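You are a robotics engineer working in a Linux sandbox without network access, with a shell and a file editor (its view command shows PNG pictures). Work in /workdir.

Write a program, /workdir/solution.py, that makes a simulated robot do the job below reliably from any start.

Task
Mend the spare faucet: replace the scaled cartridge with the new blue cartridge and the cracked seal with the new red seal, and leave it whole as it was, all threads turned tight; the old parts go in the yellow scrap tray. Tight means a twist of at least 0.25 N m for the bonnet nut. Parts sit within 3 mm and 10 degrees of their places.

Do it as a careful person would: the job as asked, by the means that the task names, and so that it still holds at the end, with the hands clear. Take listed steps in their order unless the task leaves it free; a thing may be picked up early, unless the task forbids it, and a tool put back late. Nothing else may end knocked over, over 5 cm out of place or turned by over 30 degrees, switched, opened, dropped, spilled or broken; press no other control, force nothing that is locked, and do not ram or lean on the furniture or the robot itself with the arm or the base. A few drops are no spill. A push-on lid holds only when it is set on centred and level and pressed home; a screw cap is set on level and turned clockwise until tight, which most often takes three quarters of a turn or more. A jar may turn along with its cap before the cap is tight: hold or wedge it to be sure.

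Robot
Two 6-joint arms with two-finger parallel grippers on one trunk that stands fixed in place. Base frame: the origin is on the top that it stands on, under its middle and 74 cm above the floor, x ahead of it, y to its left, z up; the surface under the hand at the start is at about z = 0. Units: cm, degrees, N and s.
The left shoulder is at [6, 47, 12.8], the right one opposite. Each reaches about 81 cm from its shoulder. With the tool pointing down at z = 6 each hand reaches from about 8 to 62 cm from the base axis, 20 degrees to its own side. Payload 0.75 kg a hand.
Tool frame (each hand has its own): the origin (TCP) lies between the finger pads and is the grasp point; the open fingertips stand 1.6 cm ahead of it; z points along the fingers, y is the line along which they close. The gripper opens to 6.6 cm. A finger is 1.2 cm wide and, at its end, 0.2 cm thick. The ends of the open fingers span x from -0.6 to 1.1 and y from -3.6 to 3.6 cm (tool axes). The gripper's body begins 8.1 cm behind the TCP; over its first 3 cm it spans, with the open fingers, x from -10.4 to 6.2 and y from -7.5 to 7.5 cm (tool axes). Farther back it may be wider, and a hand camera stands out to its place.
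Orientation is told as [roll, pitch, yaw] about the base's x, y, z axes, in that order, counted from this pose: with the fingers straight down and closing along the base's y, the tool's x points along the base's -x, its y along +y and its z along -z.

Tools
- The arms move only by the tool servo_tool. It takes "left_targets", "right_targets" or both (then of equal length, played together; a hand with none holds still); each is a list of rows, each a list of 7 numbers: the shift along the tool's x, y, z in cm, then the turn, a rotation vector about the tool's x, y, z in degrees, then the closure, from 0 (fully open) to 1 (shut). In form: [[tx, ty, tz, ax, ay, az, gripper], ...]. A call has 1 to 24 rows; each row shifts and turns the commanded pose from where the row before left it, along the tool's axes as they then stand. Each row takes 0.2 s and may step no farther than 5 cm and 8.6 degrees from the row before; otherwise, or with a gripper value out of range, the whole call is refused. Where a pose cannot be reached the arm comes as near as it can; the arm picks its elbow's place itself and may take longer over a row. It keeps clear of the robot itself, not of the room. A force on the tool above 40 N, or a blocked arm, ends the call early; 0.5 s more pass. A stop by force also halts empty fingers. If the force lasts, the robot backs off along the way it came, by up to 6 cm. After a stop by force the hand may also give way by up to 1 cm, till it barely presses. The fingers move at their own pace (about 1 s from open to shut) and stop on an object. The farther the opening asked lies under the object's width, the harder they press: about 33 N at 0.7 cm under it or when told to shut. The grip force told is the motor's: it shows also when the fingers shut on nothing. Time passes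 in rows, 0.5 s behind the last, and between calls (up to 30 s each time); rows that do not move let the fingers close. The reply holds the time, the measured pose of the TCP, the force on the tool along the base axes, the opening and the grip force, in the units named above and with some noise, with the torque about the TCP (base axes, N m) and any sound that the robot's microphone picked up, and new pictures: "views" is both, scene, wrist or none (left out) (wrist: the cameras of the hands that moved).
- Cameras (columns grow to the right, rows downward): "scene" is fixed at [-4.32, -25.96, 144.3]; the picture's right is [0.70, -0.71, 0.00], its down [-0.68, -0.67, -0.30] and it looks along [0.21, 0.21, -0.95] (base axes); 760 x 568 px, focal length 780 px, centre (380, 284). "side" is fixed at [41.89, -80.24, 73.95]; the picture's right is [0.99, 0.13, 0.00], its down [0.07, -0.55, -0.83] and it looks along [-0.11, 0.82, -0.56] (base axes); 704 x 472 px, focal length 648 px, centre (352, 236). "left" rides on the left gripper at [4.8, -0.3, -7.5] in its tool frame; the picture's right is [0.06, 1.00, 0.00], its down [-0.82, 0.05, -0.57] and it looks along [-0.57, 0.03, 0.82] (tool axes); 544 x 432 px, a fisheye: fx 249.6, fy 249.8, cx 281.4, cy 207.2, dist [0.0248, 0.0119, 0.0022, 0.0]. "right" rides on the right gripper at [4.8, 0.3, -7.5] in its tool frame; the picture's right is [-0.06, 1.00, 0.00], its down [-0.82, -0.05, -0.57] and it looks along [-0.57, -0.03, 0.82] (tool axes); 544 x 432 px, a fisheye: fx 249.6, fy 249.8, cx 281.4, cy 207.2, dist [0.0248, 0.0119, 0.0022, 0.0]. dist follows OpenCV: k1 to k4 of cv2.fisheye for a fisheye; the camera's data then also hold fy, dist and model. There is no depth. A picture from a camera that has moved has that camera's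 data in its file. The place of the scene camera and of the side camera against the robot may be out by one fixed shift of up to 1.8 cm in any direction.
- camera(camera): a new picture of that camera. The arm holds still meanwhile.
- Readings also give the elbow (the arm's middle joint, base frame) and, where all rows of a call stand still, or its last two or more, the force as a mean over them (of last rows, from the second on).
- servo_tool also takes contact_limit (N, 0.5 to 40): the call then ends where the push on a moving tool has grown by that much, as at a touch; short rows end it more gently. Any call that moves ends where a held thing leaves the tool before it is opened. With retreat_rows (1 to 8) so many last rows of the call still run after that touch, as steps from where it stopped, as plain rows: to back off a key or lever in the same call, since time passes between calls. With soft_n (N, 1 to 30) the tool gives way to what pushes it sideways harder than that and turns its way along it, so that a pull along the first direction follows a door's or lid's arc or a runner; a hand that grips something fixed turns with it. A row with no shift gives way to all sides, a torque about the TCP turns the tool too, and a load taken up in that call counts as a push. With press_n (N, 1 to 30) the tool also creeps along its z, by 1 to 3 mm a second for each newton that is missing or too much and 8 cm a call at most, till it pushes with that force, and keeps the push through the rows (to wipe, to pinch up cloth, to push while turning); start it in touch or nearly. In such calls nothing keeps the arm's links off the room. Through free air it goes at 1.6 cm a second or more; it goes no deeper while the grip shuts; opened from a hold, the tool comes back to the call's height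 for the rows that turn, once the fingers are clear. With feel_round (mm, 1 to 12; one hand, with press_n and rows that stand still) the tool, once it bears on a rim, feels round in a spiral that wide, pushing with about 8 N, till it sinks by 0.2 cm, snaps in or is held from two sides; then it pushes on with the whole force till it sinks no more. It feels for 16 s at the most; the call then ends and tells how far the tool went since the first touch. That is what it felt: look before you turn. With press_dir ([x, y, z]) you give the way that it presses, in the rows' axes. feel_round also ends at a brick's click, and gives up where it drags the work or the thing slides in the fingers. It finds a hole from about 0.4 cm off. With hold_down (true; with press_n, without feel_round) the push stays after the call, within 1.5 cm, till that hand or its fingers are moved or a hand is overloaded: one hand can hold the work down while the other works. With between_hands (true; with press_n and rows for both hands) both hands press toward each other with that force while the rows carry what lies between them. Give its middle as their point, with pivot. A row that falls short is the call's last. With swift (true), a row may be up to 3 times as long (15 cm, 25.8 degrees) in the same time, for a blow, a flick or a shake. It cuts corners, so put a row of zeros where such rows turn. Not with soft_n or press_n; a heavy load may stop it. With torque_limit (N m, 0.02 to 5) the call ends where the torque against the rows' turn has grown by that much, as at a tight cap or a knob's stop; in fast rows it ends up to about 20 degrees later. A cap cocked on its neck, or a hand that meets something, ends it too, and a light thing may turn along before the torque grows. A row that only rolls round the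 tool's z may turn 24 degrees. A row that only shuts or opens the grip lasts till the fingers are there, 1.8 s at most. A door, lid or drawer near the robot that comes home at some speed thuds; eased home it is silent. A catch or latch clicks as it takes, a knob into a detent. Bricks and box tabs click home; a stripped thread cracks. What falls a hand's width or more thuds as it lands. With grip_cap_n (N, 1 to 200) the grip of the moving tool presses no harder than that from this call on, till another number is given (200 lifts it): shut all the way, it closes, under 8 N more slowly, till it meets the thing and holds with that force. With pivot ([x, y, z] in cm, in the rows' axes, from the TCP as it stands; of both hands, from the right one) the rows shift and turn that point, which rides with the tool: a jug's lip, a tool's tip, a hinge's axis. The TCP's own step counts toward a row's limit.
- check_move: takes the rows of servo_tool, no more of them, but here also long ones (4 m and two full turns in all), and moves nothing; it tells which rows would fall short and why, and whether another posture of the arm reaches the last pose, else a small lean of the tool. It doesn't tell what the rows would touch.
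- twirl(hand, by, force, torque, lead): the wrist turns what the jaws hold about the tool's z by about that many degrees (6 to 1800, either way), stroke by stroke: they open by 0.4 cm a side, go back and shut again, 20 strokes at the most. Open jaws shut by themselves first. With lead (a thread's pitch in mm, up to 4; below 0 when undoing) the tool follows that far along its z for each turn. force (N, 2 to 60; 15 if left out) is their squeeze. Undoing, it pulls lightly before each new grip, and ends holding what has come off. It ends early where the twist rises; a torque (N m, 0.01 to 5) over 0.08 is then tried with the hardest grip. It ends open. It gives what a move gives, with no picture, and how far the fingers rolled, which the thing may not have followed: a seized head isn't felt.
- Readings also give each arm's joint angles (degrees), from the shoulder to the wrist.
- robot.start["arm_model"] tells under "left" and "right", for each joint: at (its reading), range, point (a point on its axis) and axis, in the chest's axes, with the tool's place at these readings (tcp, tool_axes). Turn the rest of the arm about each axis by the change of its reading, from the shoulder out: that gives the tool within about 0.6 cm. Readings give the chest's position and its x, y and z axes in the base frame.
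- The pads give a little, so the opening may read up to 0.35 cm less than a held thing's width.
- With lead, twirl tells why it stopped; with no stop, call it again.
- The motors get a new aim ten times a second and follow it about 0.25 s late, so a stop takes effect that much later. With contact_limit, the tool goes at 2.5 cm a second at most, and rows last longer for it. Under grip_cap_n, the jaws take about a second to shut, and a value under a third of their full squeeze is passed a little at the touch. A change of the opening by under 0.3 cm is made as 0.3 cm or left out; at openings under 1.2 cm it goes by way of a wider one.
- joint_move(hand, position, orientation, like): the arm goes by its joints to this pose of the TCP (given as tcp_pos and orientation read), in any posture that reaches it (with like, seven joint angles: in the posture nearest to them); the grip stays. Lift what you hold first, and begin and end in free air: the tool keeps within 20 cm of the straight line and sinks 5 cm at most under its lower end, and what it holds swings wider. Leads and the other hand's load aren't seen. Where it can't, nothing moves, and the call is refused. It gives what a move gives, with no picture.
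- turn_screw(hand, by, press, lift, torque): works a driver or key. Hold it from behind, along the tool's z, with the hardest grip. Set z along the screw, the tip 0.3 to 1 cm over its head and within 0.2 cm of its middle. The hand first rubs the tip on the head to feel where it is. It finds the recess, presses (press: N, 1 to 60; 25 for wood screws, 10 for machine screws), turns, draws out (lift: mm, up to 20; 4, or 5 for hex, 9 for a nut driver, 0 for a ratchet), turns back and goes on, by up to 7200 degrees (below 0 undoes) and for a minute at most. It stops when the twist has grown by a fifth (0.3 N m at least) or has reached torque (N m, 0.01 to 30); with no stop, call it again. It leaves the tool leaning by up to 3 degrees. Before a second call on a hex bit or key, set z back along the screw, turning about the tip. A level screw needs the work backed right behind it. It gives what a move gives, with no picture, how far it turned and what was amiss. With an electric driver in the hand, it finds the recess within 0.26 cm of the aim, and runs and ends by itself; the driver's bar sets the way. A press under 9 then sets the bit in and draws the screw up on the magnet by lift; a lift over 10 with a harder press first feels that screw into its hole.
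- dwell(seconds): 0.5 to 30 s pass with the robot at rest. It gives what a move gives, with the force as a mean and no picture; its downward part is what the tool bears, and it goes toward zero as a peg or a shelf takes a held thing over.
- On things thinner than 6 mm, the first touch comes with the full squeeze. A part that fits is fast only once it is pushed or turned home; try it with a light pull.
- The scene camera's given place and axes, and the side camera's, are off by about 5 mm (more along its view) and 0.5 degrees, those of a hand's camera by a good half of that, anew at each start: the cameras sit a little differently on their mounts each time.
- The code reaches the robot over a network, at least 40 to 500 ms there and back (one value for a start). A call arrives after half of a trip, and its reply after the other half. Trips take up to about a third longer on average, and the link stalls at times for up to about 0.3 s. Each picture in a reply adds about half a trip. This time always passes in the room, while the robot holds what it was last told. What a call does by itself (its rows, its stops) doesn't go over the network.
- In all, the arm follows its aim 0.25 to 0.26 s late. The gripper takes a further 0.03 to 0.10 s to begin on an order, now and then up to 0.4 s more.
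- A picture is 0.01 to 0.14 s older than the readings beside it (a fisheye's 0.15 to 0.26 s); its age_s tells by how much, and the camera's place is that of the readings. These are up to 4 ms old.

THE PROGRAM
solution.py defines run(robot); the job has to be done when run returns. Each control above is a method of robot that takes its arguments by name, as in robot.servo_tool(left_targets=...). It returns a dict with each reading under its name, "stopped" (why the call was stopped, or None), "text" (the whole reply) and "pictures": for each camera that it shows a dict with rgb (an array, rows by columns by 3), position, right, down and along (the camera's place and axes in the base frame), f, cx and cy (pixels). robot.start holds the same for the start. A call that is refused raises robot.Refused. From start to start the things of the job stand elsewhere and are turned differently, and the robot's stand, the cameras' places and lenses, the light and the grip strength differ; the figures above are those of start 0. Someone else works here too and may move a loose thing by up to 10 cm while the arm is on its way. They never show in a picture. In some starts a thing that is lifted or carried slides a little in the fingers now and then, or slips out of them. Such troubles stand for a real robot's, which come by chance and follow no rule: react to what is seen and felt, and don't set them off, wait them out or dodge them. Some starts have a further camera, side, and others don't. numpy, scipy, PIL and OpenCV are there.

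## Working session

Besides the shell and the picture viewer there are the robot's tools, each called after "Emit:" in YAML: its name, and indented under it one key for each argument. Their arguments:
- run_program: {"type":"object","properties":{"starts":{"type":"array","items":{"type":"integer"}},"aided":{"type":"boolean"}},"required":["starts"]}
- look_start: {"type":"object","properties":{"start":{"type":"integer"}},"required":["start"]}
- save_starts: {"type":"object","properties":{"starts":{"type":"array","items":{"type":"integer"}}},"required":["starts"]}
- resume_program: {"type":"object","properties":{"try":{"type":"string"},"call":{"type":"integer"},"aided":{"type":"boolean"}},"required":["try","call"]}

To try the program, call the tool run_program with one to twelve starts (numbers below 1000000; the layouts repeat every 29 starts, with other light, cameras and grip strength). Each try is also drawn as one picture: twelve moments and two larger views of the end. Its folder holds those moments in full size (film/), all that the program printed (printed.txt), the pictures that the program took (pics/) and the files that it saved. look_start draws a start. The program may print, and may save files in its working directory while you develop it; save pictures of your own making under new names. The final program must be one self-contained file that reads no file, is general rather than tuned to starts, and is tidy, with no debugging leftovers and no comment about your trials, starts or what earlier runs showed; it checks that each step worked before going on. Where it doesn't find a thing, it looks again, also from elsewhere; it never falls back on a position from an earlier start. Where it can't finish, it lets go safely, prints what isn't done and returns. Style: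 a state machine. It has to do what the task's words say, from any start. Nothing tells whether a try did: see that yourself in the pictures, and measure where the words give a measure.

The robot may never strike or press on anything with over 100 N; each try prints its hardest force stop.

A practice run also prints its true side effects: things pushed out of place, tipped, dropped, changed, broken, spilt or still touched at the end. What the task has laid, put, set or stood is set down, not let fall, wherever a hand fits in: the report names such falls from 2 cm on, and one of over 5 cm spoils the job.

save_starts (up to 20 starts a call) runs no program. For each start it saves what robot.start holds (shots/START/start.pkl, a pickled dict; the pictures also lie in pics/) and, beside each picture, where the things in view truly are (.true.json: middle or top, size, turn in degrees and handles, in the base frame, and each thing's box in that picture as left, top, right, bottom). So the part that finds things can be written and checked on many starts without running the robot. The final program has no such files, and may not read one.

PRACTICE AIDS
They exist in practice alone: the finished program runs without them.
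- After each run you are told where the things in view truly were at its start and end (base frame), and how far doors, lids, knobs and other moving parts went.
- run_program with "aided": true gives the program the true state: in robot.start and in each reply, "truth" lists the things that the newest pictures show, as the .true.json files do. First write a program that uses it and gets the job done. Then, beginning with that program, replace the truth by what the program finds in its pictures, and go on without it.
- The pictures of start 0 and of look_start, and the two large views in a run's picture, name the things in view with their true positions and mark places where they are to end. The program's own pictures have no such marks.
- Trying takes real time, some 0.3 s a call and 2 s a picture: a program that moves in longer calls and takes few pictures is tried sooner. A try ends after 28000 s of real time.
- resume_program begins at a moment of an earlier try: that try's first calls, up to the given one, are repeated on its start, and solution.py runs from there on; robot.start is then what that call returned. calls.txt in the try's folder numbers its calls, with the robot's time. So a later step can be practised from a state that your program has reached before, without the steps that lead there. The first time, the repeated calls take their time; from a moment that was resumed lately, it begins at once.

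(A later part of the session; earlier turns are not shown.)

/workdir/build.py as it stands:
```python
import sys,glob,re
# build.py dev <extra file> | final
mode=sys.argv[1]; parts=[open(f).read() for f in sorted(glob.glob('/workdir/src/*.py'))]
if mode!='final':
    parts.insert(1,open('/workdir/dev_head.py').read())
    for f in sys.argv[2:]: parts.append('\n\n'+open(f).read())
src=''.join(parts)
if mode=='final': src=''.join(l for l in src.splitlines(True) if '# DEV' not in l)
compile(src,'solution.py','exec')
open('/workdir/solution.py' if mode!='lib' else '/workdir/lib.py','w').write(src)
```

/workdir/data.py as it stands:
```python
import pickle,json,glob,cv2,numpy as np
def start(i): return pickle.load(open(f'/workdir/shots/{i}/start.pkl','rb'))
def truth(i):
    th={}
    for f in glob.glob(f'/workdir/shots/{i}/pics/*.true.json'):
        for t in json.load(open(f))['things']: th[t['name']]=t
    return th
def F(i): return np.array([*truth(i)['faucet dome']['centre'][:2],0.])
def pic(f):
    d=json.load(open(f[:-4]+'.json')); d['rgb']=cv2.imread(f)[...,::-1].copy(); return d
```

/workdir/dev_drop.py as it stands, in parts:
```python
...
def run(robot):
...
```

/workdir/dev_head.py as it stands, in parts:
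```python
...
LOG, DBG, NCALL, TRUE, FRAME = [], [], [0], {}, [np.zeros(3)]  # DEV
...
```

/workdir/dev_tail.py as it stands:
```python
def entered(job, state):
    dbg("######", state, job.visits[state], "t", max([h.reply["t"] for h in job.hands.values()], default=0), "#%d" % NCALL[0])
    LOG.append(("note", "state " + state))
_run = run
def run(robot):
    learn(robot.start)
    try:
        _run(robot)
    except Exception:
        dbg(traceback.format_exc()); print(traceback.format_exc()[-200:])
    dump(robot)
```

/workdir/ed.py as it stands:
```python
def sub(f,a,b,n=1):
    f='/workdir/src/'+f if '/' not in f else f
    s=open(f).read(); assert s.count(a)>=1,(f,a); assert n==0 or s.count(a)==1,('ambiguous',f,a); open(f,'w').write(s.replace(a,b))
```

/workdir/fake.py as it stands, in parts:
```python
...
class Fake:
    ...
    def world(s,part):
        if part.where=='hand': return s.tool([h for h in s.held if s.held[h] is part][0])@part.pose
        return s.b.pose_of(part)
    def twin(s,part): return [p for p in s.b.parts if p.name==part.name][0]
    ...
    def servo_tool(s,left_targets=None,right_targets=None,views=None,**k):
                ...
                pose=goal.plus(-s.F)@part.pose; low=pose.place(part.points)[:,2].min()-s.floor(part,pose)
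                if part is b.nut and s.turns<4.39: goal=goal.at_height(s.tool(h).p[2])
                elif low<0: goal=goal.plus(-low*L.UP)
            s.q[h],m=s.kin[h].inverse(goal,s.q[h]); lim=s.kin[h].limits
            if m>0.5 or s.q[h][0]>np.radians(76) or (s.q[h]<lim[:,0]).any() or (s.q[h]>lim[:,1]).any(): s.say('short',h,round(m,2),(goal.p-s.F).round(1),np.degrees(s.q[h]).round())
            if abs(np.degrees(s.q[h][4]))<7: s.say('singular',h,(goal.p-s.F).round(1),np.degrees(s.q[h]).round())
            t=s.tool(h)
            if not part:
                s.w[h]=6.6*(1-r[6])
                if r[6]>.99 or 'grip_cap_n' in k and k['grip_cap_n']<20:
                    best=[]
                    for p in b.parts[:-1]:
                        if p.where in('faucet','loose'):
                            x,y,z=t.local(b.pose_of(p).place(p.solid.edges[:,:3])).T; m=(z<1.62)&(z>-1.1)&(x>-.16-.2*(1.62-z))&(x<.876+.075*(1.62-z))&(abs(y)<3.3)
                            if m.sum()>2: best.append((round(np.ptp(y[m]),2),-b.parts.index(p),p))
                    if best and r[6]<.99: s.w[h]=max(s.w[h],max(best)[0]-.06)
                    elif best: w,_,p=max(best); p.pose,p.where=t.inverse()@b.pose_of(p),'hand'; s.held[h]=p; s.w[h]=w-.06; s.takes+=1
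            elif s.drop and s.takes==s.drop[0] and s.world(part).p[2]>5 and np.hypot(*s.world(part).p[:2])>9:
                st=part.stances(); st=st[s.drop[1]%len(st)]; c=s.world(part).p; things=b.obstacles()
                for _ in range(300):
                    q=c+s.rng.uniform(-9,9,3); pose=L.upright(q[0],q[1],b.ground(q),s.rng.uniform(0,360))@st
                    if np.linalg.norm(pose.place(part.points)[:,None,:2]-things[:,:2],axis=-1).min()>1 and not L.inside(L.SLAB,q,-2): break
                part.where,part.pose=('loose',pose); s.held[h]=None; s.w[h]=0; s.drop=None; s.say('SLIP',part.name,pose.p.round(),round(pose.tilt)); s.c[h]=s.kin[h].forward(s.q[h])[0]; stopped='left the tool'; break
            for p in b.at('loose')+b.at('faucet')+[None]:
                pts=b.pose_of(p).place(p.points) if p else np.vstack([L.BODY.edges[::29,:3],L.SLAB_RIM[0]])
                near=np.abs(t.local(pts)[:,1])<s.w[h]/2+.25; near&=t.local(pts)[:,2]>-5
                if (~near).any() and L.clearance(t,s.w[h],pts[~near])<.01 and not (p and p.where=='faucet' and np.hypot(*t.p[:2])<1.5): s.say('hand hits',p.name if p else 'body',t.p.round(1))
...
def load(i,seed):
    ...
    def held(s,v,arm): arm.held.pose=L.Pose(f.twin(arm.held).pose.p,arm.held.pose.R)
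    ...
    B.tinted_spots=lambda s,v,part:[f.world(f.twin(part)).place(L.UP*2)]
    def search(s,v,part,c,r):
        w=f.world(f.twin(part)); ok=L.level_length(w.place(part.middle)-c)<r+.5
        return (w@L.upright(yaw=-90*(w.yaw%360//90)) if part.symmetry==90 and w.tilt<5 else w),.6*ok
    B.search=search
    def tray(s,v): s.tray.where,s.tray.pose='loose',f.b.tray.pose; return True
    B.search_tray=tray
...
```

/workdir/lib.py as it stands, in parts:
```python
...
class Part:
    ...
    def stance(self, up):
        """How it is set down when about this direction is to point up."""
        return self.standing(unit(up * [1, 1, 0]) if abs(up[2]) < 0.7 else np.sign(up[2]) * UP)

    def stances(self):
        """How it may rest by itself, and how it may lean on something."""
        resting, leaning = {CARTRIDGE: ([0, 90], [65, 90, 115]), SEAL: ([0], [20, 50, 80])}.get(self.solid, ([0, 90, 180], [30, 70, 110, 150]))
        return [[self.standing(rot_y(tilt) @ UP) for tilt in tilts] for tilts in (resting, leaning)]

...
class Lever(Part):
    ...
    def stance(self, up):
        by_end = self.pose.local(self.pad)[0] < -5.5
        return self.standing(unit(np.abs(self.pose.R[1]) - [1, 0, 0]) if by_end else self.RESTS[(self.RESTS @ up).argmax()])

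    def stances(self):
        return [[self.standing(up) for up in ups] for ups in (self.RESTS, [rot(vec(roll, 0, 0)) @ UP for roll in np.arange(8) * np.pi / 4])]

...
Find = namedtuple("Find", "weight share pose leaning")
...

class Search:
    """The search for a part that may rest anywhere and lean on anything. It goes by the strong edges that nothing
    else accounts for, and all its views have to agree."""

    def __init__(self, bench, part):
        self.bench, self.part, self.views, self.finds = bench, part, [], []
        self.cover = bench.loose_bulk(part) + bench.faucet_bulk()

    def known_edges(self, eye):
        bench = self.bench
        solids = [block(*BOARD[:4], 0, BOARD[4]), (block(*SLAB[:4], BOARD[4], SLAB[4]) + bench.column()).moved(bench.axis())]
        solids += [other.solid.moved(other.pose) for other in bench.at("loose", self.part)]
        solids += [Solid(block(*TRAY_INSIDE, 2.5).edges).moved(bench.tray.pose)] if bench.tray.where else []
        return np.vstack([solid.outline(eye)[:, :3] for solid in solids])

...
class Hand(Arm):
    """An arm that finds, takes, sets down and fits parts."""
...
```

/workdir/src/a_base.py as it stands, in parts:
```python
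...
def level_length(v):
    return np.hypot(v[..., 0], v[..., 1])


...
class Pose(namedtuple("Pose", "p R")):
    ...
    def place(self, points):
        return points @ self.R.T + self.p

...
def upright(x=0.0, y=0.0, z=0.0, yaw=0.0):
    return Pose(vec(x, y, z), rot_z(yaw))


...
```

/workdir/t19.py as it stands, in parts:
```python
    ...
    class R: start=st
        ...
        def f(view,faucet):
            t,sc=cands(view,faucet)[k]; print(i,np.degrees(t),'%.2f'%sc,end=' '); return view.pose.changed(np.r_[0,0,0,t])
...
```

```bash
cd /workdir && cat src/a_base.py && cat dev_head.py
```

```text
"""Mends the spare faucet: strips it, scraps the old seal and cartridge, fits the new ones and builds it up again.

The hand cameras find everything by fitting the parts' known shapes to picture edges. Lengths are in cm."""
import copy
import re
from collections import Counter, namedtuple
from operator import attrgetter

import cv2
import numpy as np
from scipy.spatial import cKDTree

UP = np.array([0.0, 0.0, 1.0])
FULL_OPEN = 6.6


class Trouble(Exception):
    """A step did not work out."""


# ---------------------------------------------------------------- geometry

def vec(*values):
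    return np.array(values, float)


def rot(v):
    return cv2.Rodrigues(np.asarray(v, float))[0]


def rot_vector(R):
    return cv2.Rodrigues(np.ascontiguousarray(R))[0].ravel()


def rot_y(degrees):
    return rot([0, np.radians(degrees), 0])


def rot_z(degrees):
    return rot([0, 0, np.radians(degrees)])


def nearest_rotation(M):
    u, _, v = np.linalg.svd(M)
    return u @ v


def unit(v):
    return v / (np.linalg.norm(v, axis=-1, keepdims=True) + 1e-9)


def wrap(degrees, period=360):
    return (degrees + period / 2) % period - period / 2


def bearing(v):
    return np.degrees(np.arctan2(v[1], v[0]))


def level_length(v):
    return np.hypot(v[..., 0], v[..., 1])


def grid(*axes):
    return np.stack(np.meshgrid(*axes, indexing="ij"), -1).reshape(-1, len(axes)).astype(float)


def attitude(heading, lean=0.0):
    """Tool axes: fingers down, their tips swung by `lean` toward `heading`, the jaws closing level."""
    return rot_z(heading) @ rot_y(-lean) @ np.diag([-1.0, 1.0, -1.0])


class Pose(namedtuple("Pose", "p R")):
    """A position and three axes."""

    def __matmul__(self, other):
        return Pose(self.place(other.p), self.R @ other.R)

    def inverse(self):
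        return Pose(-self.p @ self.R, self.R.T)

    def place(self, points):
        return points @ self.R.T + self.p

    def local(self, points):
        return (points - self.p) @ self.R

    def plus(self, shift):
        return Pose(self.p + shift, self.R)

    def changed(self, change):
        return Pose(self.p + change[:3], rot(change[3:]) @ self.R)

    def change_from(self, other):
        return np.r_[self.p - other.p, rot_vector(self.R @ other.R.T)]

    def at_height(self, z):
        return Pose(vec(self.p[0], self.p[1], z), self.R)

    def back(self, distance):
        return self.plus(-distance * self.R[:, 2])

    @property
    def yaw(self):
        return bearing(self.R[:, 1]) - 90

    @property
    def tilt(self):
        return np.degrees(np.arccos(np.clip(self.R[2, 2], -1, 1)))


def upright(x=0.0, y=0.0, z=0.0, yaw=0.0):
    return Pose(vec(x, y, z), rot_z(yaw))


def read_pose(reply, side):
    roll, pitch, yaw = reply[side + "_orientation"]
    return Pose(vec(*reply[side + "_tcp_pos"]), rot_z(yaw) @ rot_y(pitch) @ rot([np.radians(roll), 0, 0]) @ attitude(0))


class Kinematics:
    """The arm's six turning joints, as robot.start describes them."""
    JOINTS = [0, 1, 3, 4, 5, 6]

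    def __init__(self, start, side):
        model = start["arm_model"][side]
        chest = np.array(start["chest position"])
        self.home = np.radians(model["at"])[self.JOINTS]
        self.limits = np.radians(model["range"])[self.JOINTS]
        self.points = np.array(model["point"])[self.JOINTS] + chest
        self.axes = unit(np.array(model["axis"])[self.JOINTS])
        self.tool = Pose(np.array(model["tcp"]) + chest, nearest_rotation(np.array(model["tool_axes"]).T))

    def forward(self, q):
        """The tool's pose and its Jacobian."""
        R, t, axes, points = np.eye(3), np.zeros(3), np.empty((6, 3)), np.empty((6, 3))
        for i in range(6):
            axes[i], points[i] = R @ self.axes[i], R @ self.points[i] + t
            R = R @ rot(self.axes[i] * (q[i] - self.home[i]))
            t = points[i] - R @ self.points[i]
        pose = Pose(t, R) @ self.tool
        return pose, np.vstack([np.cross(axes, pose.p - points).T, axes.T])

    def inverse(self, pose, q):
        """Joint angles near q for a pose, and by how much they miss it."""
        q, scale = np.array(q, float), vec(1, 1, 1, 20, 20, 20)
        for _ in range(30):
            now, J = self.forward(q)
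            miss, J = scale * pose.change_from(now), scale[:, None] * J
            if np.abs(miss).max() < 2e-3:
                break
            step = np.linalg.solve(J.T @ J + 0.3 * np.eye(6), J.T @ miss)
            q += step * min(1.0, 0.4 / np.abs(step).max())
            q[2] = max(q[2], np.radians(14))
        return q, np.linalg.norm(miss)


# ---------------------------------------------------------------- pictures

def sample(image, uv):
    """Bilinear values of a picture at pixel positions of any shape; zero outside it."""
    flat = uv.reshape(-1, 2)
    table = np.zeros((-(-max(len(flat), 1) // 1024) * 1024, 2), np.float32)
    table[:len(flat)] = np.clip(flat, -9, 9999)
    out = cv2.remap(image, table.reshape(-1, 1024, 2), None, cv2.INTER_LINEAR)
    return out.reshape(-1, *image.shape[2:])[:len(flat)].reshape(*uv.shape[:-1], *image.shape[2:])


def profiles(image, uv, normal, steps):
    return sample(image, uv[:, None] + steps[None, :, None] * normal[:, None])


def peak_centre(strength, steps):
    """Where along each profile its strongest rise lies, to a fraction of a pixel."""
    top = np.maximum(strength - 0.4 * strength.max(1, keepdims=True), 0) * (strength > 0)
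    return (top * steps).sum(1) / (top.sum(1) + 1e-6)


# One finger's corners in the tool frame, y counted outward from its pad: back, tip, tip, pad's edge.
FINGER = np.array([[1.108, 1.6, -0.501], [0.876, 0.0, 1.614], [-0.161, 0.0, 1.617], [-0.722, 0.052, -1.141]])


BOLD = [100, 3.0]


class View:
    """One picture, the maps drawn from it, and its camera (axes: right, down, along)."""

    def __init__(self, picture):
        axes = np.array([picture["right"], picture["down"], picture["along"]], float).T
        self.pose = Pose(vec(*picture["position"]), nearest_rotation(axes))
        self.focal = vec(picture["f"], picture.get("fy", picture["f"]))
        self.centre = vec(picture["cx"], picture["cy"]) - 0.5
        self.dist = picture.get("dist")
        self.rgb = np.asarray(picture["rgb"], np.float32)
        self.crisp, self.soft = (cv2.GaussianBlur(self.rgb, (0, 0), blur) for blur in (0.7, 1.0))
        red, green, blue = cv2.split(self.soft)
        self.value = np.maximum(np.maximum(red, green), blue)
        self.warmth = (red - blue) / (red + blue + 20)
        level = np.percentile(self.value[::6, ::6], 85)
        dark = (self.value < 22) | ((self.value < 0.3 * level) & (self.warmth < 0.25))
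        self.lit = 1 - cv2.dilate(dark.astype(np.uint8), np.ones((5, 5), np.uint8)).astype(np.float32)
        self.clear, self.cell = np.ones_like(self.value), 0.01
        self._find_edges(self.soft, 1.0)

    def _find_edges(self, image, least_noise):
        gx, gy = (cv2.Sobel(image, -1, *way, scale=0.125) for way in ((1, 0), (0, 1)))
        xx, yy, xy = (cv2.GaussianBlur((a * b).sum(-1), (0, 0), 0.8) for a, b in ((gx, gx), (gy, gy), (gx, gy)))
        self.noise = max(least_noise, 1.5 * float(np.sqrt(np.percentile((xx + yy)[::4, ::4], 55))))
        self.grain = np.dstack([xx - yy, 2 * xy]) / (xx + yy + (1.5 * self.noise) ** 2)[..., None]

    def bold(self, known):
        """The same view, in which only strong edges count, and none that run through the known points."""
        other = copy.copy(self)
        other.crisp, other.clear, other.cell = BOLD[0] * np.log(self.crisp + 40), self.clear.copy(), 2.5
        for u, v in np.int32(self.project(known)):
            cv2.circle(other.clear, (int(u), int(v)), 3, 0.0, -1)
        other._find_edges(BOLD[0] * np.log(self.soft + 40), BOLD[1])
        other.grain *= other.clear[..., None]
        return other

    def posed(self, pose):
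        """The same picture, with the camera's pose given in another frame."""
        other = copy.copy(self)
        other.pose = pose
        return other

    def mask_hand(self, mount, width):
        """Leaves out the fingers and the dark corners; `mount` is the camera's pose in the tool frame."""
        cv2.circle(self.clear, tuple(int(v) for v in self.centre), 480, 0.0, 400)
        for sign in (-1, 1):
            back, tip, heel, root = self.posed(mount).project((FINGER + [0, width / 2, 0]) * [1, sign, 1])
            shape = np.int32([back, tip, heel, root, 5 * root - 4 * heel, back + [600 * sign, 600], back + [600 * sign, 0]])
            cv2.fillPoly(self.clear, [shape], 0.0)
            cv2.polylines(self.clear, [shape], True, 0.0, 6)

    def _bend(self, angle):
        k, a = self.dist, angle * angle
        return 1 + a * (k[0] + a * (k[1] + a * (k[2] + a * k[3])))

    def project(self, points):
        X = self.pose.local(points)
        if self.dist is None:
            return X[..., :2] / np.maximum(X[..., 2:], 1e-3) * self.focal + self.centre
        radius = level_length(X) + 1e-9
        angle = np.arctan2(radius, X[..., 2])
        return X[..., :2] * (angle * self._bend(angle) / radius)[..., None] * self.focal + self.centre

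    def at_height(self, uv, z):
        """Where the rays through these pixels meet a level plane."""
        m = (np.asarray(uv, float) - self.centre) / self.focal
        radius = np.linalg.norm(m, axis=-1, keepdims=True) + 1e-9
        angle = np.arctan(radius)
        for _ in range(0 if self.dist is None else 8):
            angle = radius / self._bend(angle)
        rays = np.concatenate([m * np.sin(angle) / radius, np.cos(angle)], -1) @ self.pose.R.T
        return self.pose.p + rays * (z - self.pose.p[2]) / np.minimum(rays[..., 2:], -1e-3)

    def slope(self, points):
        """Pixels of the points, and how they move for each cm of shift."""
        uv = self.project(points)
        return uv, np.stack([self.project(points + 1e-3 * e) - uv for e in np.eye(3)], -1) * 1e3

    def edge_frame(self, points, tangents, outward):
        """Pixels of edge points, their outward normals in the picture, and how far they move along these per cm."""
        uv, slope = self.slope(points)
        along = unit(np.einsum("nij,nj->ni", slope, tangents))
        normal = np.c_[along[:, 1], -along[:, 0]]
        normal *= np.where(np.einsum("ni,nij,nj->n", normal, slope, outward) < 0, -1, 1)[:, None]
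        return uv, normal, np.einsum("ni,nij->nj", normal, slope)


def fit_mount(view, width):
    """For a view posed in the tool frame: the camera position at which the fingers' outline fits, and how well."""
    points, tangents, outward = [], [], []
    for sign in (-1, 1):
        corner = (FINGER + [0, width / 2, 0]) * [1, sign, 1]
        for a, b, t, out in ((1, 0, np.linspace(0.12, 1, 14), [1, 0, 1]), (1, 2, np.linspace(0.2, 0.8, 8), [0, -sign, 0]),
                             (2, 3, np.linspace(0.08, 1, 14), [0, -sign, 0])):
            points.append(corner[a] + t[:, None] * (corner[b] - corner[a]))
            tangents.append(np.tile(corner[b] - corner[a], (len(t), 1)))
            outward.append(np.tile(out, (len(t), 1)))
    points, tangents, outward = np.vstack(points), np.vstack(tangents), np.vstack(outward)
    normal, (uv, slope) = view.edge_frame(points, tangents, outward)[1], view.slope(points)
    span = np.arange(-0.8, 0.81, 0.08)
    shifts = grid(span, span, span[::2])
    moved = uv + (shifts @ slope.reshape(-1, 3).T).reshape(len(shifts), -1, 2)
    level = np.log(view.value + 15)
    inner = sample(level, moved - 2.5 * normal)
    score = np.clip(sample(level, moved + 2.5 * normal) - inner, -0.3, 0.7).sum(1) - 0.5 * inner.sum(1)
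    shift, steps = shifts[score.argmax()], np.arange(-4, 4.1, 0.5)
    for scale in (2.0, 0.8, 0.8):
        uv, normal, gain = view.edge_frame(points + shift, tangents, outward)
        grey = profiles(view.rgb, uv, normal, steps).mean(-1)
        miss = peak_centre(grey[:, 2:] - grey[:, :-2], steps[1:-1])
        weight = np.clip((grey[:, -3:] - grey[:, :3]).mean(1) / 25, 0, 1) ** 2 / (1 + (miss / scale) ** 2)
        shift = shift + np.linalg.solve(gain.T @ (gain * weight[:, None]) + np.eye(3), gain.T @ (weight * miss))
    return view.pose.p - shift, weight.mean()
import pickle, time, traceback, sys, os, builtins  # DEV
LOG, DBG, NCALL, TRUE, FRAME = [], [], [0], {}, [np.zeros(3)]  # DEV
np.set_printoptions(precision=2, suppress=True, linewidth=220)  # DEV
START = int(os.getcwd().split("start")[-1].split("_")[0]) if "runs" in os.getcwd() else 0  # DEV
def dbg(*a):  # DEV
    if not DBG: DBG.append(open("dbg.txt", "w") if "runs" in os.getcwd() else sys.stdout)  # DEV
    builtins.print(*a, file=DBG[0], flush=True)  # DEV
def learn(r):  # DEV
    things = [t for t in r.get("truth") or [] if "centre" in t]  # DEV
    if not TRUE and things: FRAME[0] = np.array([*[t for t in things if t["name"] == "faucet dome"][0]["centre"][:2], 0.0])  # DEV
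    for t in TRUE.values(): t["new"] = False  # DEV
    for t in things: TRUE[t["name"]] = dict(t, c=np.array(t["centre"]) - FRAME[0], new=True)  # DEV
def truth_faucet():  # DEV
    b = TRUE.get("spare faucet body")  # DEV
    return "T %s %d" % ((b["c"] + rot_z(b["yaw"] + 90) @ [1.5, 0, 0])[:2], b["yaw"] + 90) if b else ""  # DEV
def truth_part(part):  # DEV
    key = {"new cartridge": "blue cart", "new seal": "red seal"}.get(part.name, part.name)  # DEV
    for n, t in TRUE.items():  # DEV
        if key in n:  # DEV
            p = t["c"] - rot_z(t["yaw"] + 90) @ [0.15 * ("cart" in n) - 3.15 * ("lever" in n), 0, 0]; p[2] = t["foot_top_z"][0]  # DEV
            return "T%s %s %d/%d" % ("" if t["new"] else "(old)", p, wrap(t["yaw"] + 90), t["tilt"])  # DEV
    return ""  # DEV
def logged(arm, rows, options):  # DEV
    r = arm.reply; NCALL[0] += 1  # DEV
    if r.get("pictures"): learn(r)  # DEV
    LOG.append(("call", arm.side, rows, options, {k: v for k, v in r.items() if k != "pictures"}, tuple(arm.pose())))  # DEV
    text = [l[:170] for l in r["text"].split("\n") if ("out of reach" in l or not l.startswith(("left_", "right_", "chest", "t:", "stops so far", "left joints", "right joints")))]  # DEV
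    if text: dbg("   TEXT #%d" % NCALL[0], text)  # DEV
def logged_picture(arm, r):  # DEV
    NCALL[0] += 1; learn(r); return r  # DEV
def logged_look(arm, view, picture):  # DEV
    b = arm.bench  # DEV
    LOG.append(("look", arm.side, picture, dict(n=NCALL[0], t=arm.reply["t"], w=arm.width, camera=tuple(view.pose), mount=tuple(arm.mount), faucet=tuple(b.faucet), marks=view.marks, truth=copy.deepcopy(TRUE), parts={p.name: (p.where, p.pose and tuple(p.pose)) for p in b.parts})))  # DEV
def note(tag, arm):  # DEV
    pose = arm.pose(); r = arm.reply; s = arm.side  # DEV
    dbg("==", tag, "t", r["t"], "#%d" % NCALL[0], s[0], pose.p, "h%d l%d" % (pose.yaw, 180 - pose.tilt), "w", arm.width, "F", r[s + "_wrist_force"], r[s + "_ft_torque"][2])  # DEV
    LOG.append(("note", tag))  # DEV
def dump(robot):  # DEV
    pickle.dump((robot.start, LOG), open("log.pkl", "wb"))  # DEV
```

```bash
cd /workdir && cp -r src old/src_018 && python3 - <<'E'
s=open('fake.py').read()
s=s.replace("st=part.stances(); st=st[s.drop[1]%len(st)]","st=part.stances()[0]; st=st[s.drop[1]%len(st)]")
a=s.index("    def search(s,v,part,c,r):"); b=s.index("    def tray(s,v)")
s=s[:a]+'''    class Search:
        def __init__(s,b,part): s.part=part; s.views=[]
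        def add(s,v,c,r):
            part=s.part; s.views.append(v); w=f.world(f.twin(part)); ok=L.level_length(w.place(part.middle)-c)<r+.5
            return L.Find(1,.7*ok,(w@L.upright(yaw=-90*(w.yaw%360//90)) if part.symmetry==90 and w.tilt<5 else w) if ok else L.upright(*c),False)
    L.Search=Search
'''+s[b:]
s=s.replace("&(abs(y)<3.3)","&(abs(y)<max(w0/2+.05,.3))").replace("                s.w[h]=6.6*(1-r[6])\n","                w0=s.w[h]; s.w[h]=6.6*(1-r[6])\n")
open('fake.py','w').write(s)
E
PYTHONPATH=. python3 - <<'E'
from ed import sub
sub('a_base.py','''

BOLD = [100, 3.0]


class View''','''

class View''')
sub('a_base.py','BOLD[0] * np.log(self.crisp + 40)','100 * np.log(self.crisp + 40)')
sub('a_base.py','BOLD[0] * np.log(self.soft + 40), BOLD[1])','100 * np.log(self.soft + 40), 3.0)')
E
python3 build.py dev dev_tail.py; time OMP_NUM_THREADS=1 python3 fake.py 0 2 4 13 5 7
```

```text
@@ 0 t 470 calls 266 pics 96 cpu 6 | -4,12h-73 10,10h-94 -0,21h0 9,20h-24 6,24h-20 3,-27h-226 | OK | 
@@ 2 t 442 calls 250 pics 87 cpu 5 | 13,-24h23 -8,-18h48 2,-25h-1 8,20h-11 6,24h-39 | OK | 
@@ 4 t 486 calls 276 pics 99 cpu 7 | -1,15h-16 10,10h-99 -8,21h-104 9,20h-30 6,24h-27 6,-25h-232 -9,-26h52 | OK | 
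@@ 13 t 471 calls 266 pics 95 cpu 7 | 9,-16h34 -3,-13h48 3,-25h27 8,20h-11 6,24h-39 -9,-24h-47 | OK | 
@@ 5 t 435 calls 251 pics 89 cpu 5 | -3,12h-53 12,10h-72 -0,21h-12 9,20h-35 6,24h-33 | OK | 
@@ 7 t 435 calls 250 pics 88 cpu 5 | -1,15h-15 10,10h-99 -8,21h-104 9,20h-30 6,24h-27 | OK | 
real	0m18.652s
user	0m35.340s
sys	0m0.261s
```

```bash
cd /workdir && A=""; for t in 01 02 03 04 05 06 07 08 09 10; do for s in 0 1 2 3; do A="$A $(( (10#$t*7+s*3)%29 )):1$t$s"; done; done; time OMP_NUM_THREADS=1 python3 fake.py $A | cut -c1-420 | awk -F'|' '{print $1 "|" $3 "|" $4}'
```

```text
@@ 7:1010 t 462 calls 262 pics 97 cpu 6 | take the lever off: the lever slipped from the hand / OK | ['SLIP lever [-5. 15.  1.] 11']
@@ 10:1011 t 600 calls 330 pics 124 cpu 10 | take the lever off: the lever slipped from the hand / OK | ['SLIP lever [-8. 16.  3.] 178', 'topples [-0.71  0.71  0.  ]', 'topples [-0.71 -0.    0.71]']
@@ 13:1012 t 511 calls 287 pics 105 cpu 8 | take the lever off: the lever slipped from the hand / OK | ['SLIP lever [  7. -15.   2.] 90', 'topples [-0.71 -0.    0.71]']
@@ 16:1013 t 523 calls 290 pics 108 cpu 7 | take the lever off: the lever slipped from the hand / OK | ['SLIP lever [-9. 14.  2.] 90', 'topples [-0.71 -0.    0.71]']
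@@ 14:1020 t 475 calls 265 pics 98 cpu 6 | take the dome off: the dome slipped from the hand / OK | ['SLIP dome [14.  3.  1.] 0']
@@ 17:1021 t 516 calls 289 pics 106 cpu 7 | take the dome off: the dome slipped from the hand / OK | ['SLIP dome [15.  6.  4.] 90']
@@ 20:1022 t 562 calls 314 pics 118 cpu 9 | take the dome off: the dome slipped from the hand / OK | ['SLIP dome [18. 10.  4.] 180', 'hand hits lever [ 6.2 20.8 10.7]', 'hand hits new cartridge [ 6.2 20.8 10.7]', 'hand hits new seal [ 6.2 20.8 10.7]', 'hand hits tray [ 6.2 20.8 10.7]']
@@ 23:1023 t 444 calls 249 pics 89 cpu 6 | take the dome off: the dome slipped from the hand / OK | ['SLIP dome [ -0. -13.   1.] 0']
@@ 21:1030 t 463 calls 264 pics 94 cpu 6 | OK | 
@@ 24:1031 t 449 calls 253 pics 89 cpu 5 | OK | 
@@ 27:1032 t 447 calls 252 pics 88 cpu 5 | OK | 
@@ 1:1033 t 437 calls 250 pics 88 cpu 5 | OK | 
@@ 28:1040 t 442 calls 251 pics 88 cpu 5 | OK | 
@@ 2:1041 t 476 calls 265 pics 94 cpu 7 | OK | 
@@ 5:1042 t 445 calls 253 pics 89 cpu 5 | OK | 
@@ 8:1043 t 486 calls 276 pics 99 cpu 7 | OK | 
@@ 6:1050 t 442 calls 249 pics 88 cpu 5 | OK | 
@@ 9:1051 t 440 calls 251 pics 89 cpu 5 | OK | 
@@ 12:1052 t 445 calls 250 pics 89 cpu 6 | OK | 
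@@ 15:1053 t 469 calls 265 pics 96 cpu 7 | OK | 
@@ 13:1060 t 469 calls 265 pics 94 cpu 7 | OK | 
@@ 16:1061 t 464 calls 264 pics 94 cpu 7 | OK | 
@@ 19:1062 t 438 calls 250 pics 88 cpu 6 | OK | 
@@ 22:1063 t 476 calls 267 pics 96 cpu 7 | OK | 
@@ 20:1070 t 444 calls 251 pics 88 cpu 6 | OK | 
@@ 23:1071 t 446 calls 251 pics 87 cpu 6 | OK | 
@@ 26:1072 t 468 calls 265 pics 95 cpu 7 | OK | 
@@ 0:1073 t 441 calls 250 pics 88 cpu 6 | OK | 
@@ 27:1080 t 437 calls 250 pics 88 cpu 6 | OK | 
@@ 1:1081 t 473 calls 266 pics 95 cpu 7 | OK | 
@@ 4:1082 t 486 calls 276 pics 99 cpu 8 | OK | 
@@ 7:1083 t 435 calls 250 pics 88 cpu 6 | OK | 
@@ 5:1090 t 451 calls 259 pics 93 cpu 6 | take the nut off: the bonnet nut slipped from the hand / OK | ['SLIP bonnet nut [ 2. 11.  1.] 0', 'hand hits bonnet nut [ 4.1 10.7  4.1]']
@@ 8:1091 t 561 calls 314 pics 117 cpu 10 | take the nut off: the bonnet nut slipped from the hand / OK | ['SLIP bonnet nut [ 5. 19.  4.] 90']
@@ 11:1092 t 548 calls 303 pics 113 cpu 8 | take the nut off: the bonnet nut slipped from the hand / OK | ['SLIP bonnet nut [ 7. 18.  4.] 180']
@@ 14:1093 t 470 calls 264 pics 98 cpu 7 | take the nut off: the bonnet nut slipped from the hand / OK | ['SLIP bonnet nut [-8. 13.  1.] 0']
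@@ 12:1100 t 488 calls 276 pics 102 cpu 7 | scrap the cracked seal: the cracked seal slipped from the hand / OK | ['SLIP cracked seal [-1. 15.  1.] 0']
@@ 15:1101 t 474 calls 272 pics 99 cpu 7 | scrap the cracked seal: the cracked seal slipped from the hand / OK | ['SLIP cracked seal [ 3. 10.  1.] 0']
@@ 18:1102 t 508 calls 288 pics 106 cpu 8 | scrap the cracked seal: the cracked seal slipped from the hand / OK | ['SLIP cracked seal [10.  3.  1.] 0', 'hand hits cracked seal [11.2  2.6  1.9]']
@@ 21:1103 t 463 calls 263 pics 95 cpu 6 | scrap the cracked seal: the cracked seal slipped from the hand / OK | ['SLIP cracked seal [-6. 12.  1.] 0']
real	2m16.898s
user	4m26.925s
sys	0m0.323s
```

```bash
cd /workdir && A=""; for t in 11 12 13 14 15 16 17 18 19 20 21 22 23 24 25 26; do for s in 0 1; do A="$A $(( (10#$t*7+s*3)%29 )):1$t$s"; done; done; time OMP_NUM_THREADS=1 python3 fake.py $A | cut -c1-520 | awk -F'|' '{print $1 "|" $3 "|" $4}' | grep -v '| OK | $'
```

```text
@@ 19:1110 t 448 calls 258 pics 93 cpu 5 | scrap the scaled cartridge: the scaled cartridge slipped from the hand / OK | ['SLIP scaled cartridge [ 1. 12.  1.] 0']
@@ 22:1111 t 212 calls 116 pics 40 cpu 3 | rtridge / scrap the scaled cartridge: the left hand cannot get at the scaled cartridge / scrap the scaled cartridge: the right hand cannot get at the scaled cartridge / Not done: scrap the scaled cartridge; fit the new cartridge; fit the new seal; put the nut on; tighten the nut; put the dome on; put the lever on; check the work | ['SLIP scaled cartridge [-1. 11.  2.] 90']
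@@ 26:1120 t 499 calls 278 pics 104 cpu 7 | fit the new cartridge: the new cartridge slipped from the hand / OK | ['SLIP new cartridge [-16. -19.   0.] 0']
@@ 0:1121 t 503 calls 286 pics 105 cpu 7 | fit the new cartridge: the new cartridge slipped from the hand / OK | ['SLIP new cartridge [ -7. -34.   2.] 90']
@@ 4:1130 t 493 calls 275 pics 100 cpu 7 | fit the new cartridge: the new cartridge slipped from the hand / OK | ['SLIP new cartridge [ 11. -20.   1.] 0']
@@ 7:1131 t 532 calls 303 pics 115 cpu 9 | fit the new cartridge: the new cartridge slipped from the hand / OK | ['SLIP new cartridge [ 14. -27.   2.] 90']
@@ 11:1140 t 463 calls 261 pics 96 cpu 6 | put the nut on: the bonnet nut slipped from the hand / OK | ['SLIP bonnet nut [ 0. 12.  1.] 0']
@@ 14:1141 t 513 calls 289 pics 106 cpu 7 | put the nut on: the bonnet nut slipped from the hand / OK | ['SLIP bonnet nut [-15.  16.   2.] 90']
@@ 18:1150 t 498 calls 286 pics 104 cpu 7 | fit the new seal: the new seal slipped from the hand / OK | ['SLIP new seal [ -1. -27.   1.] 0']
@@ 23:1240 t 469 calls 271 pics 99 cpu 6 | put the dome on: the dome slipped from the hand / OK | ['SLIP dome [ 18. -27.   0.] 0']
@@ 26:1241 t 918 calls 593 pics 232 cpu 45 | the dome cannot be got into the hand as it is needed / put the dome on: the dome cannot be got into the hand as it is n|
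@@ 1:1250 t 473 calls 271 pics 99 cpu 5 | put the lever on: the lever slipped from the hand / OK | ['SLIP lever [ 1. 10.  1.] 11']
@@ 8:1260 t 534 calls 299 pics 111 cpu 8 | put the dome on: the dome slipped from the hand / OK | ['SLIP dome [19. 11.  0.] 0']
real	2m3.053s
user	3m45.572s
sys	0m0.353s
```

```bash
cd /workdir && cat lg.py && cat t32.py && ls runs | tail -40
```

```text
"""loader for the new log format"""
import pickle, numpy as np, sys
np.set_printoptions(precision=2, suppress=True, linewidth=220)
def load(run):
    return pickle.load(open(f"/workdir/runs/{run}/log.pkl","rb"))
def section(log, name, nth=1):
    out, on, k = [], False, 0
    for e in log:
        if e[0]=="note" and e[1].startswith("state "):
            on = False
            if e[1]=="state "+name:
                k += 1; on = (k==nth or nth==0)
        if on: out.append(e)
    return out
def looks(log):
    state=""
    for e in log:
        if e[0]=="note" and e[1].startswith("state "): state=e[1][6:]
        if e[0]=="look": yield state, e[1], e[2], e[3]
def sheet(items, cols=3, scale=1.0, name="pics/m.png"):
    import cv2
    ims=[]
    for tag,rgb in items:
        im=cv2.resize(np.ascontiguousarray(np.asarray(rgb,np.uint8)[...,::-1]),None,fx=scale,fy=scale,interpolation=cv2.INTER_AREA if scale<1 else cv2.INTER_CUBIC)
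        cv2.putText(im,tag,(3,14),0,0.45,(255,0,255),1); ims.append(im)
    while len(ims)%cols: ims.append(np.zeros_like(ims[0]))
    cv2.imwrite("/workdir/"+name,np.vstack([np.hstack(ims[k:k+cols]) for k in range(0,len(ims),cols)]))
def bench_at(info):
    import lib
    b=lib.Bench(); b.faucet=lib.Pose(*info["faucet"])
    for p in b.parts:
        w,pose=info["parts"][p.name]; p.where,p.pose=w,(lib.Pose(*pose) if pose else None)
    return b
def view_at(pic,info):
    import lib
    v=lib.View(pic); v.mask_hand(lib.Pose(*info["mount"]),info["w"]); v.pose=lib.Pose(*info["camera"]); v.marks=info["marks"]; return v
import os; os.environ["OMP_NUM_THREADS"]="1"
from lg import *
import lib, time
from lib import *
lib.dbg=lambda *a:None
cases=pickle.load(open("cases.pkl","rb"))
def aim(k):
    run,name,pic,i,tr=cases[k]
    tool=Pose(*i["camera"])@Pose(*i["mount"]).inverse(); dist=(2-tool.p[2])/tool.R[2,2]
    return tool.p+tool.R[:,2]*dist,dist
def one(ks):
    ks=ks if isinstance(ks,tuple) else (ks,)
    run,name,pic,i,tr=cases[ks[-1]]
    b=bench_at(i); part=[p for p in b.parts if p.name==name][0]; part.where=None
    mid=(part.solid.edges[:,:3].max(0)+part.solid.edges[:,:3].min(0))/2
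    S=Search(b,part); t=time.time(); inview=True; near=0
    for k in ks:
        v=view_at(cases[k][2],cases[k][3]); c,dist=aim(k); radius=16 if dist>19 else 3
        if len(ks)>1: c,radius=tr["c"]+[1,0,0],3
        f=S.add(v,c,radius); near=max(near,level_length(tr["c"]-c))
        inview&=bool(sample(v.clear,v.project(tr["c"][None]))[0]>0.5)
    t=time.time()-t; pose,share=f.pose,f.share
    err=np.linalg.norm(pose.place(mid)-tr["c"])
    good=max([f.share for f in S.finds if np.linalg.norm(f.pose.place(mid)-tr["c"])<0.8],default=0)
    bad=max([f.share for f in S.finds if np.linalg.norm(f.pose.place(mid)-tr["c"])>2.5],default=0)
    one.last=S,f
    return str(ks),run[9:],name,tr["tilt"],radius,near,inview,share,err,pose.tilt,good,bad,t
if __name__=="__main__":
    from multiprocessing import Pool
    if len(sys.argv)>2: exec(sys.argv[2])
    ks=[k for k,c in enumerate(cases) if c[3]["w"]>6]
    if sys.argv[1]=="2":
        def sees(k):
            v=view_at(cases[k][2],cases[k][3]); return sample(v.clear,v.project(cases[k][4]["c"][None]))[0]>0.5 and level_length(aim(k)[0]-cases[k][4]["c"])<11
        ks=[k for k in ks if sees(k) and k not in (165,167,169)]
        ks=[(a,b) for a,b in zip(ks,ks[1:]) if np.linalg.norm(cases[a][4]["c"]-cases[b][4]["c"])<0.15 and cases[a][0]==cases[b][0] and np.linalg.norm(cases[a][3]["camera"][0]-cases[b][3]["camera"][0])>3]
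    res=Pool(2).map(one,ks); pickle.dump(res,open("res.pkl","wb"))
    can=[r for r in res if r[6] and r[5]<r[4]+0.5]
    ok=lambda r: r[8]<0.7 and min(abs(r[9]-r[3]),abs(180-r[9]-r[3]) if "seal" in r[2] else 999)<15
    for nm in("lever","dome","nut","cartridge","seal"):
        print(nm,"true",*["%.2f"%r[7] for r in sorted(can,key=lambda r:r[7]) if nm in r[2] and ok(r)])
        print("   false",*["%s:%.2f"%(r[0],r[7]) for r in sorted(res,key=lambda r:-r[7]) if nm in r[2] and r[8]>4 and r[7]>0.2])
    for r in can:
        if not ok(r) or (sys.argv[1]=="2" and r[3] not in (0,90,180)): print("%10s s%-2s %-13s T%3d r%2d off%3.0f vis%d share %.2f err %4.1f tilt %3.0f good %.2f bad %.2f %.1fs"%r)
011_start55
011_start8
011_start9
012_start0
012_start2
012_start30
012_start4
013_start0
013_start2
013_start4
014_start32
014_start33
014_start36
014_start39
014_start41
014_start42
014_start43
014_start47
014_start48
014_start50
014_start53
014_start56
016_start205
016_start207
016_start211
016_start215
016_start216
016_start219
017_start0
017_start10
017_start11
017_start13
017_start14
017_start15
017_start2
017_start23
017_start3
017_start5
017_start6
017_start7
```

```bash
cd /workdir && grep -v "settle\|check\|centre\|sink" /tmp/fake_26:1241.txt | sed -n '/SLIP/,$p' | head -60 | cut -c1-170; echo; grep -v "settle\|check\|centre\|sink" /tmp/fake_22:1111.txt | grep "down\|SLIP" | cut -c1-170
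```

```text
!!! SLIP dome [15.  4.  3.] 90
TROUBLE dome_on the dome slipped from the hand
###### dome_on 2 t 366.6 #15
== find dome t 367.4 #15 l [12.   10.   10.46] h-76 l20 w 6.6 F [0.0, 0.3, 0.0] 0.02
  chose 0 of 45 room 5.2 twist 0
  chose 0 of 45 room 9.9 twist 46
  chose 1 of 45 room 1.7 twist 33
TROUBLE dome_on the left hand cannot get at the dome
###### dome_on 3 t 374.8 #18
== find dome t 244.6 #18 r [ -5.5  -42.01  26.  ] h0 l0 w 4.42 F [0.4, -0.1, -0.5] -0.01
  chose 5 of 45 room 3.5 twist 0
  chose 57 of 180 room 0.2 twist 16
== seized dome t 389.0 #20 r [15.83  1.9   5.21] h37 l29 w 4.15 F [0.4, -0.1, -0.5] -0.01
  chose 207 of 279 room 2.3 twist 0
== down dome t 400.2 #21 r [  8.29 -12.3    6.06] h47 l29 w 4.15 F [0.4, -0.1, -0.5] -0.01
  chose 26 of 180 room 1.3 twist 19
!!! hand hits dome [ 10.5 -10.2   6.8]
!!! hand hits dome [ 10.8 -10.5   6. ]
!!! hand hits dome [ 11.1 -10.8   5.2]
!!! hand hits dome [ 11.5 -11.1   4.3]
== seized dome t 414.2 #22 l [ 11.49 -11.11   4.35] h-42 l29 w 1.51 F [0.0, 0.3, 0.0] 0.02
  chose 54 of 215 room 1.5 twist 37
== down dome t 425.6 #23 l [14.22  8.83  4.32] h-76 l29 w 1.51 F [0.0, 0.3, 0.0] 0.02
!!! hand hits dome [14.2  8.8  4.3]
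!!! hand hits dome [14.   9.6  5.8]
!!! hand hits dome [13.8 10.5  7.2]
  chose 7 of 180 room 1.4 twist 36
== seized dome t 433.6 #24 l [12.07  9.64  4.35] h-76 l29 w 5.220000000000001 F [0.0, 0.3, 0.0] 0.02
  chose 54 of 215 room 1.4 twist 36
== down dome t 443.2 #25 l [12.09  9.66  4.33] h-76 l29 w 5.220000000000001 F [0.0, 0.3, 0.0] 0.02
  chose 7 of 180 room 1.4 twist 36
== seized dome t 451.2 #26 l [12.09  9.66  4.35] h-76 l29 w 5.220000000000001 F [0.0, 0.3, 0.0] 0.02
  chose 54 of 215 room 1.4 twist 36
== down dome t 460.8 #27 l [12.09  9.66  4.33] h-76 l29 w 5.220000000000001 F [0.0, 0.3, 0.0] 0.02
  chose 7 of 180 room 1.4 twist 36
== seized dome t 468.8 #28 l [12.09  9.66  4.35] h-76 l29 w 5.220000000000001 F [0.0, 0.3, 0.0] 0.02
  chose 54 of 215 room 1.4 twist 36
== down dome t 478.4 #29 l [12.09  9.66  4.33] h-76 l29 w 5.220000000000001 F [0.0, 0.3, 0.0] 0.02
  chose 7 of 180 room 1.4 twist 36
== seized dome t 486.4 #30 l [12.09  9.66  4.35] h-76 l29 w 5.220000000000001 F [0.0, 0.3, 0.0] 0.02
  chose 54 of 215 room 1.4 twist 36
== down dome t 496.0 #31 l [12.09  9.66  4.33] h-76 l29 w 5.220000000000001 F [0.0, 0.3, 0.0] 0.02
  chose 7 of 180 room 1.4 twist 36
== seized dome t 504.0 #32 l [12.09  9.66  4.35] h-76 l29 w 5.220000000000001 F [0.0, 0.3, 0.0] 0.02
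TROUBLE dome_on the dome cannot be got into the hand as it is needed
###### dome_on 4 t 506.2 #32
  chose 54 of 215 room 1.4 twist 36
== down dome t 513.6 #33 l [12.09  9.66  4.33] h-76 l29 w 5.220000000000001 F [0.0, 0.3, 0.0] 0.02
  chose 7 of 180 room 1.4 twist 36
== seized dome t 521.6 #34 l [12.09  9.66  4.35] h-76 l29 w 5.220000000000001 F [0.0, 0.3, 0.0] 0.02
  chose 54 of 215 room 1.4 twist 36
== down dome t 530.2 #35 l [12.09  9.66  4.33] h-76 l29 w 5.220000000000001 F [0.0, 0.3, 0.0] 0.02
  chose 7 of 180 room 1.4 twist 36
== seized dome t 538.2 #36 l [12.09  9.66  4.36] h-76 l29 w 5.220000000000001 F [0.0, 0.3, 0.0] 0.02
  chose 54 of 215 room 1.4 twist 36
== down dome t 546.8 #37 l [12.11  9.68  4.33] h-76 l29 w 5.220000000000001 F [0.0, 0.3, 0.0] 0.02
  chose 7 of 180 room 1.4 twist 36
== seized dome t 554.8 #38 l [12.11  9.68  4.36] h-76 l29 w 5.220000000000001 F [0.0, 0.3, 0.0] 0.02
  chose 54 of 215 room 1.4 twist 36
== down dome t 563.4 #39 l [12.1   9.67  4.33] h-76 l29 w 5.220000000000001 F [0.0, 0.3, 0.0] 0.02

== down lever t 21.8 #2 l [-4.52 11.87  3.24] h-89 l30 w 2.9 F [0.4, -0.6, 0.2] -0.05
== down dome t 41.2 #3 l [11.99  9.99  4.22] h-76 l19 w 5.21 F [0.4, -0.6, 0.2] -0.05
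== down bonnet nut t 122.8 #4 l [-0.01 17.01  3.17] h8 l19 w 4.470000000000001 F [0.4, -0.6, 0.2] -0.05
== down cracked seal t 158.8 #6 l [ 9.04 18.96  3.18] h-40 l29 w 2.9499999999999997 F [0.4, -0.6, 0.2] -0.05
!!! SLIP scaled cartridge [-1. 11.  2.] 90
```

```bash
cd /workdir && cat > t35.py <<'E'
import os; os.environ['OMP_NUM_THREADS']='1'
import fake, io, sys, numpy as np
L,f=fake.load(26,1241); L.DBG[:]=[io.StringIO()]
old=L.Hand.choose_place; n=[0]
def cp(s,spots,up,grasps):
    r=old(s,spots,up,grasps)
    if s.held.name=='dome' and s.held.wanted:
        st=s.held.stance(up)
        print(len(s.held.wanted),up.round(2),[(round((st@g).yaw),round(180-(st@g).tilt),(st@g).p.round(1),(st@g).R[2,1].round(2), (st@g).R[2,0].round(2)) for g in grasps],r is not None); n[0]+=1
        if n[0]>8: sys.exit()
    return r
L.Hand.choose_place=cp
L.run(f)
E
python3 t35.py
```

```text
put the dome on: the dome slipped from the hand
put the dome on: the left hand cannot get at the dome
2 [1. 0. 0.] [(-180, 30, array([-1.7, -1.9,  3.5]), np.float64(-0.0), np.float64(-0.5)), (0, 52, array([-0.9,  0. ,  3.4]), np.float64(0.0), np.float64(-0.79))] False
2 [1. 0. 0.] [(-180, 30, array([-1.7, -1.9,  3.5]), np.float64(-0.0), np.float64(-0.5)), (-180, 38, array([-1.2,  0. ,  3.1]), np.float64(0.0), np.float64(0.62))] False
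2 [1. 0. 0.] [(-180, 30, array([-1.7, -1.9,  3.5]), np.float64(-0.0), np.float64(-0.5))] True
2 [1. 0. 0.] [(-180, 30, array([-0.4, -0. ,  3.5]), np.float64(-0.0), np.float64(-0.5)), (0, 52, array([-0.9,  0. ,  3.4]), np.float64(0.0), np.float64(-0.79))] False
2 [1. 0. 0.] [(-180, 30, array([-0.4, -0. ,  3.5]), np.float64(-0.0), np.float64(-0.5)), (-180, 38, array([-1.2,  0. ,  3.1]), np.float64(-0.0), np.float64(0.62))] False
2 [1. 0. 0.] [(-180, 30, array([-0.4, -0. ,  3.5]), np.float64(-0.0), np.float64(-0.5))] True
2 [1. 0. 0.] [(-180, 30, array([-0.4, -0. ,  3.5]), np.float64(-0.0), np.float64(-0.5)), (0, 52, array([-0.9,  0. ,  3.4]), np.float64(0.0), np.float64(-0.79))] False
2 [1. 0. 0.] [(-180, 30, array([-0.4, -0. ,  3.5]), np.float64(-0.0), np.float64(-0.5)), (-180, 38, array([-1.2,  0. ,  3.1]), np.float64(-0.0), np.float64(0.62))] False
2 [1. 0. 0.] [(-180, 30, array([-0.4, -0. ,  3.5]), np.float64(-0.0), np.float64(-0.5))] True
```

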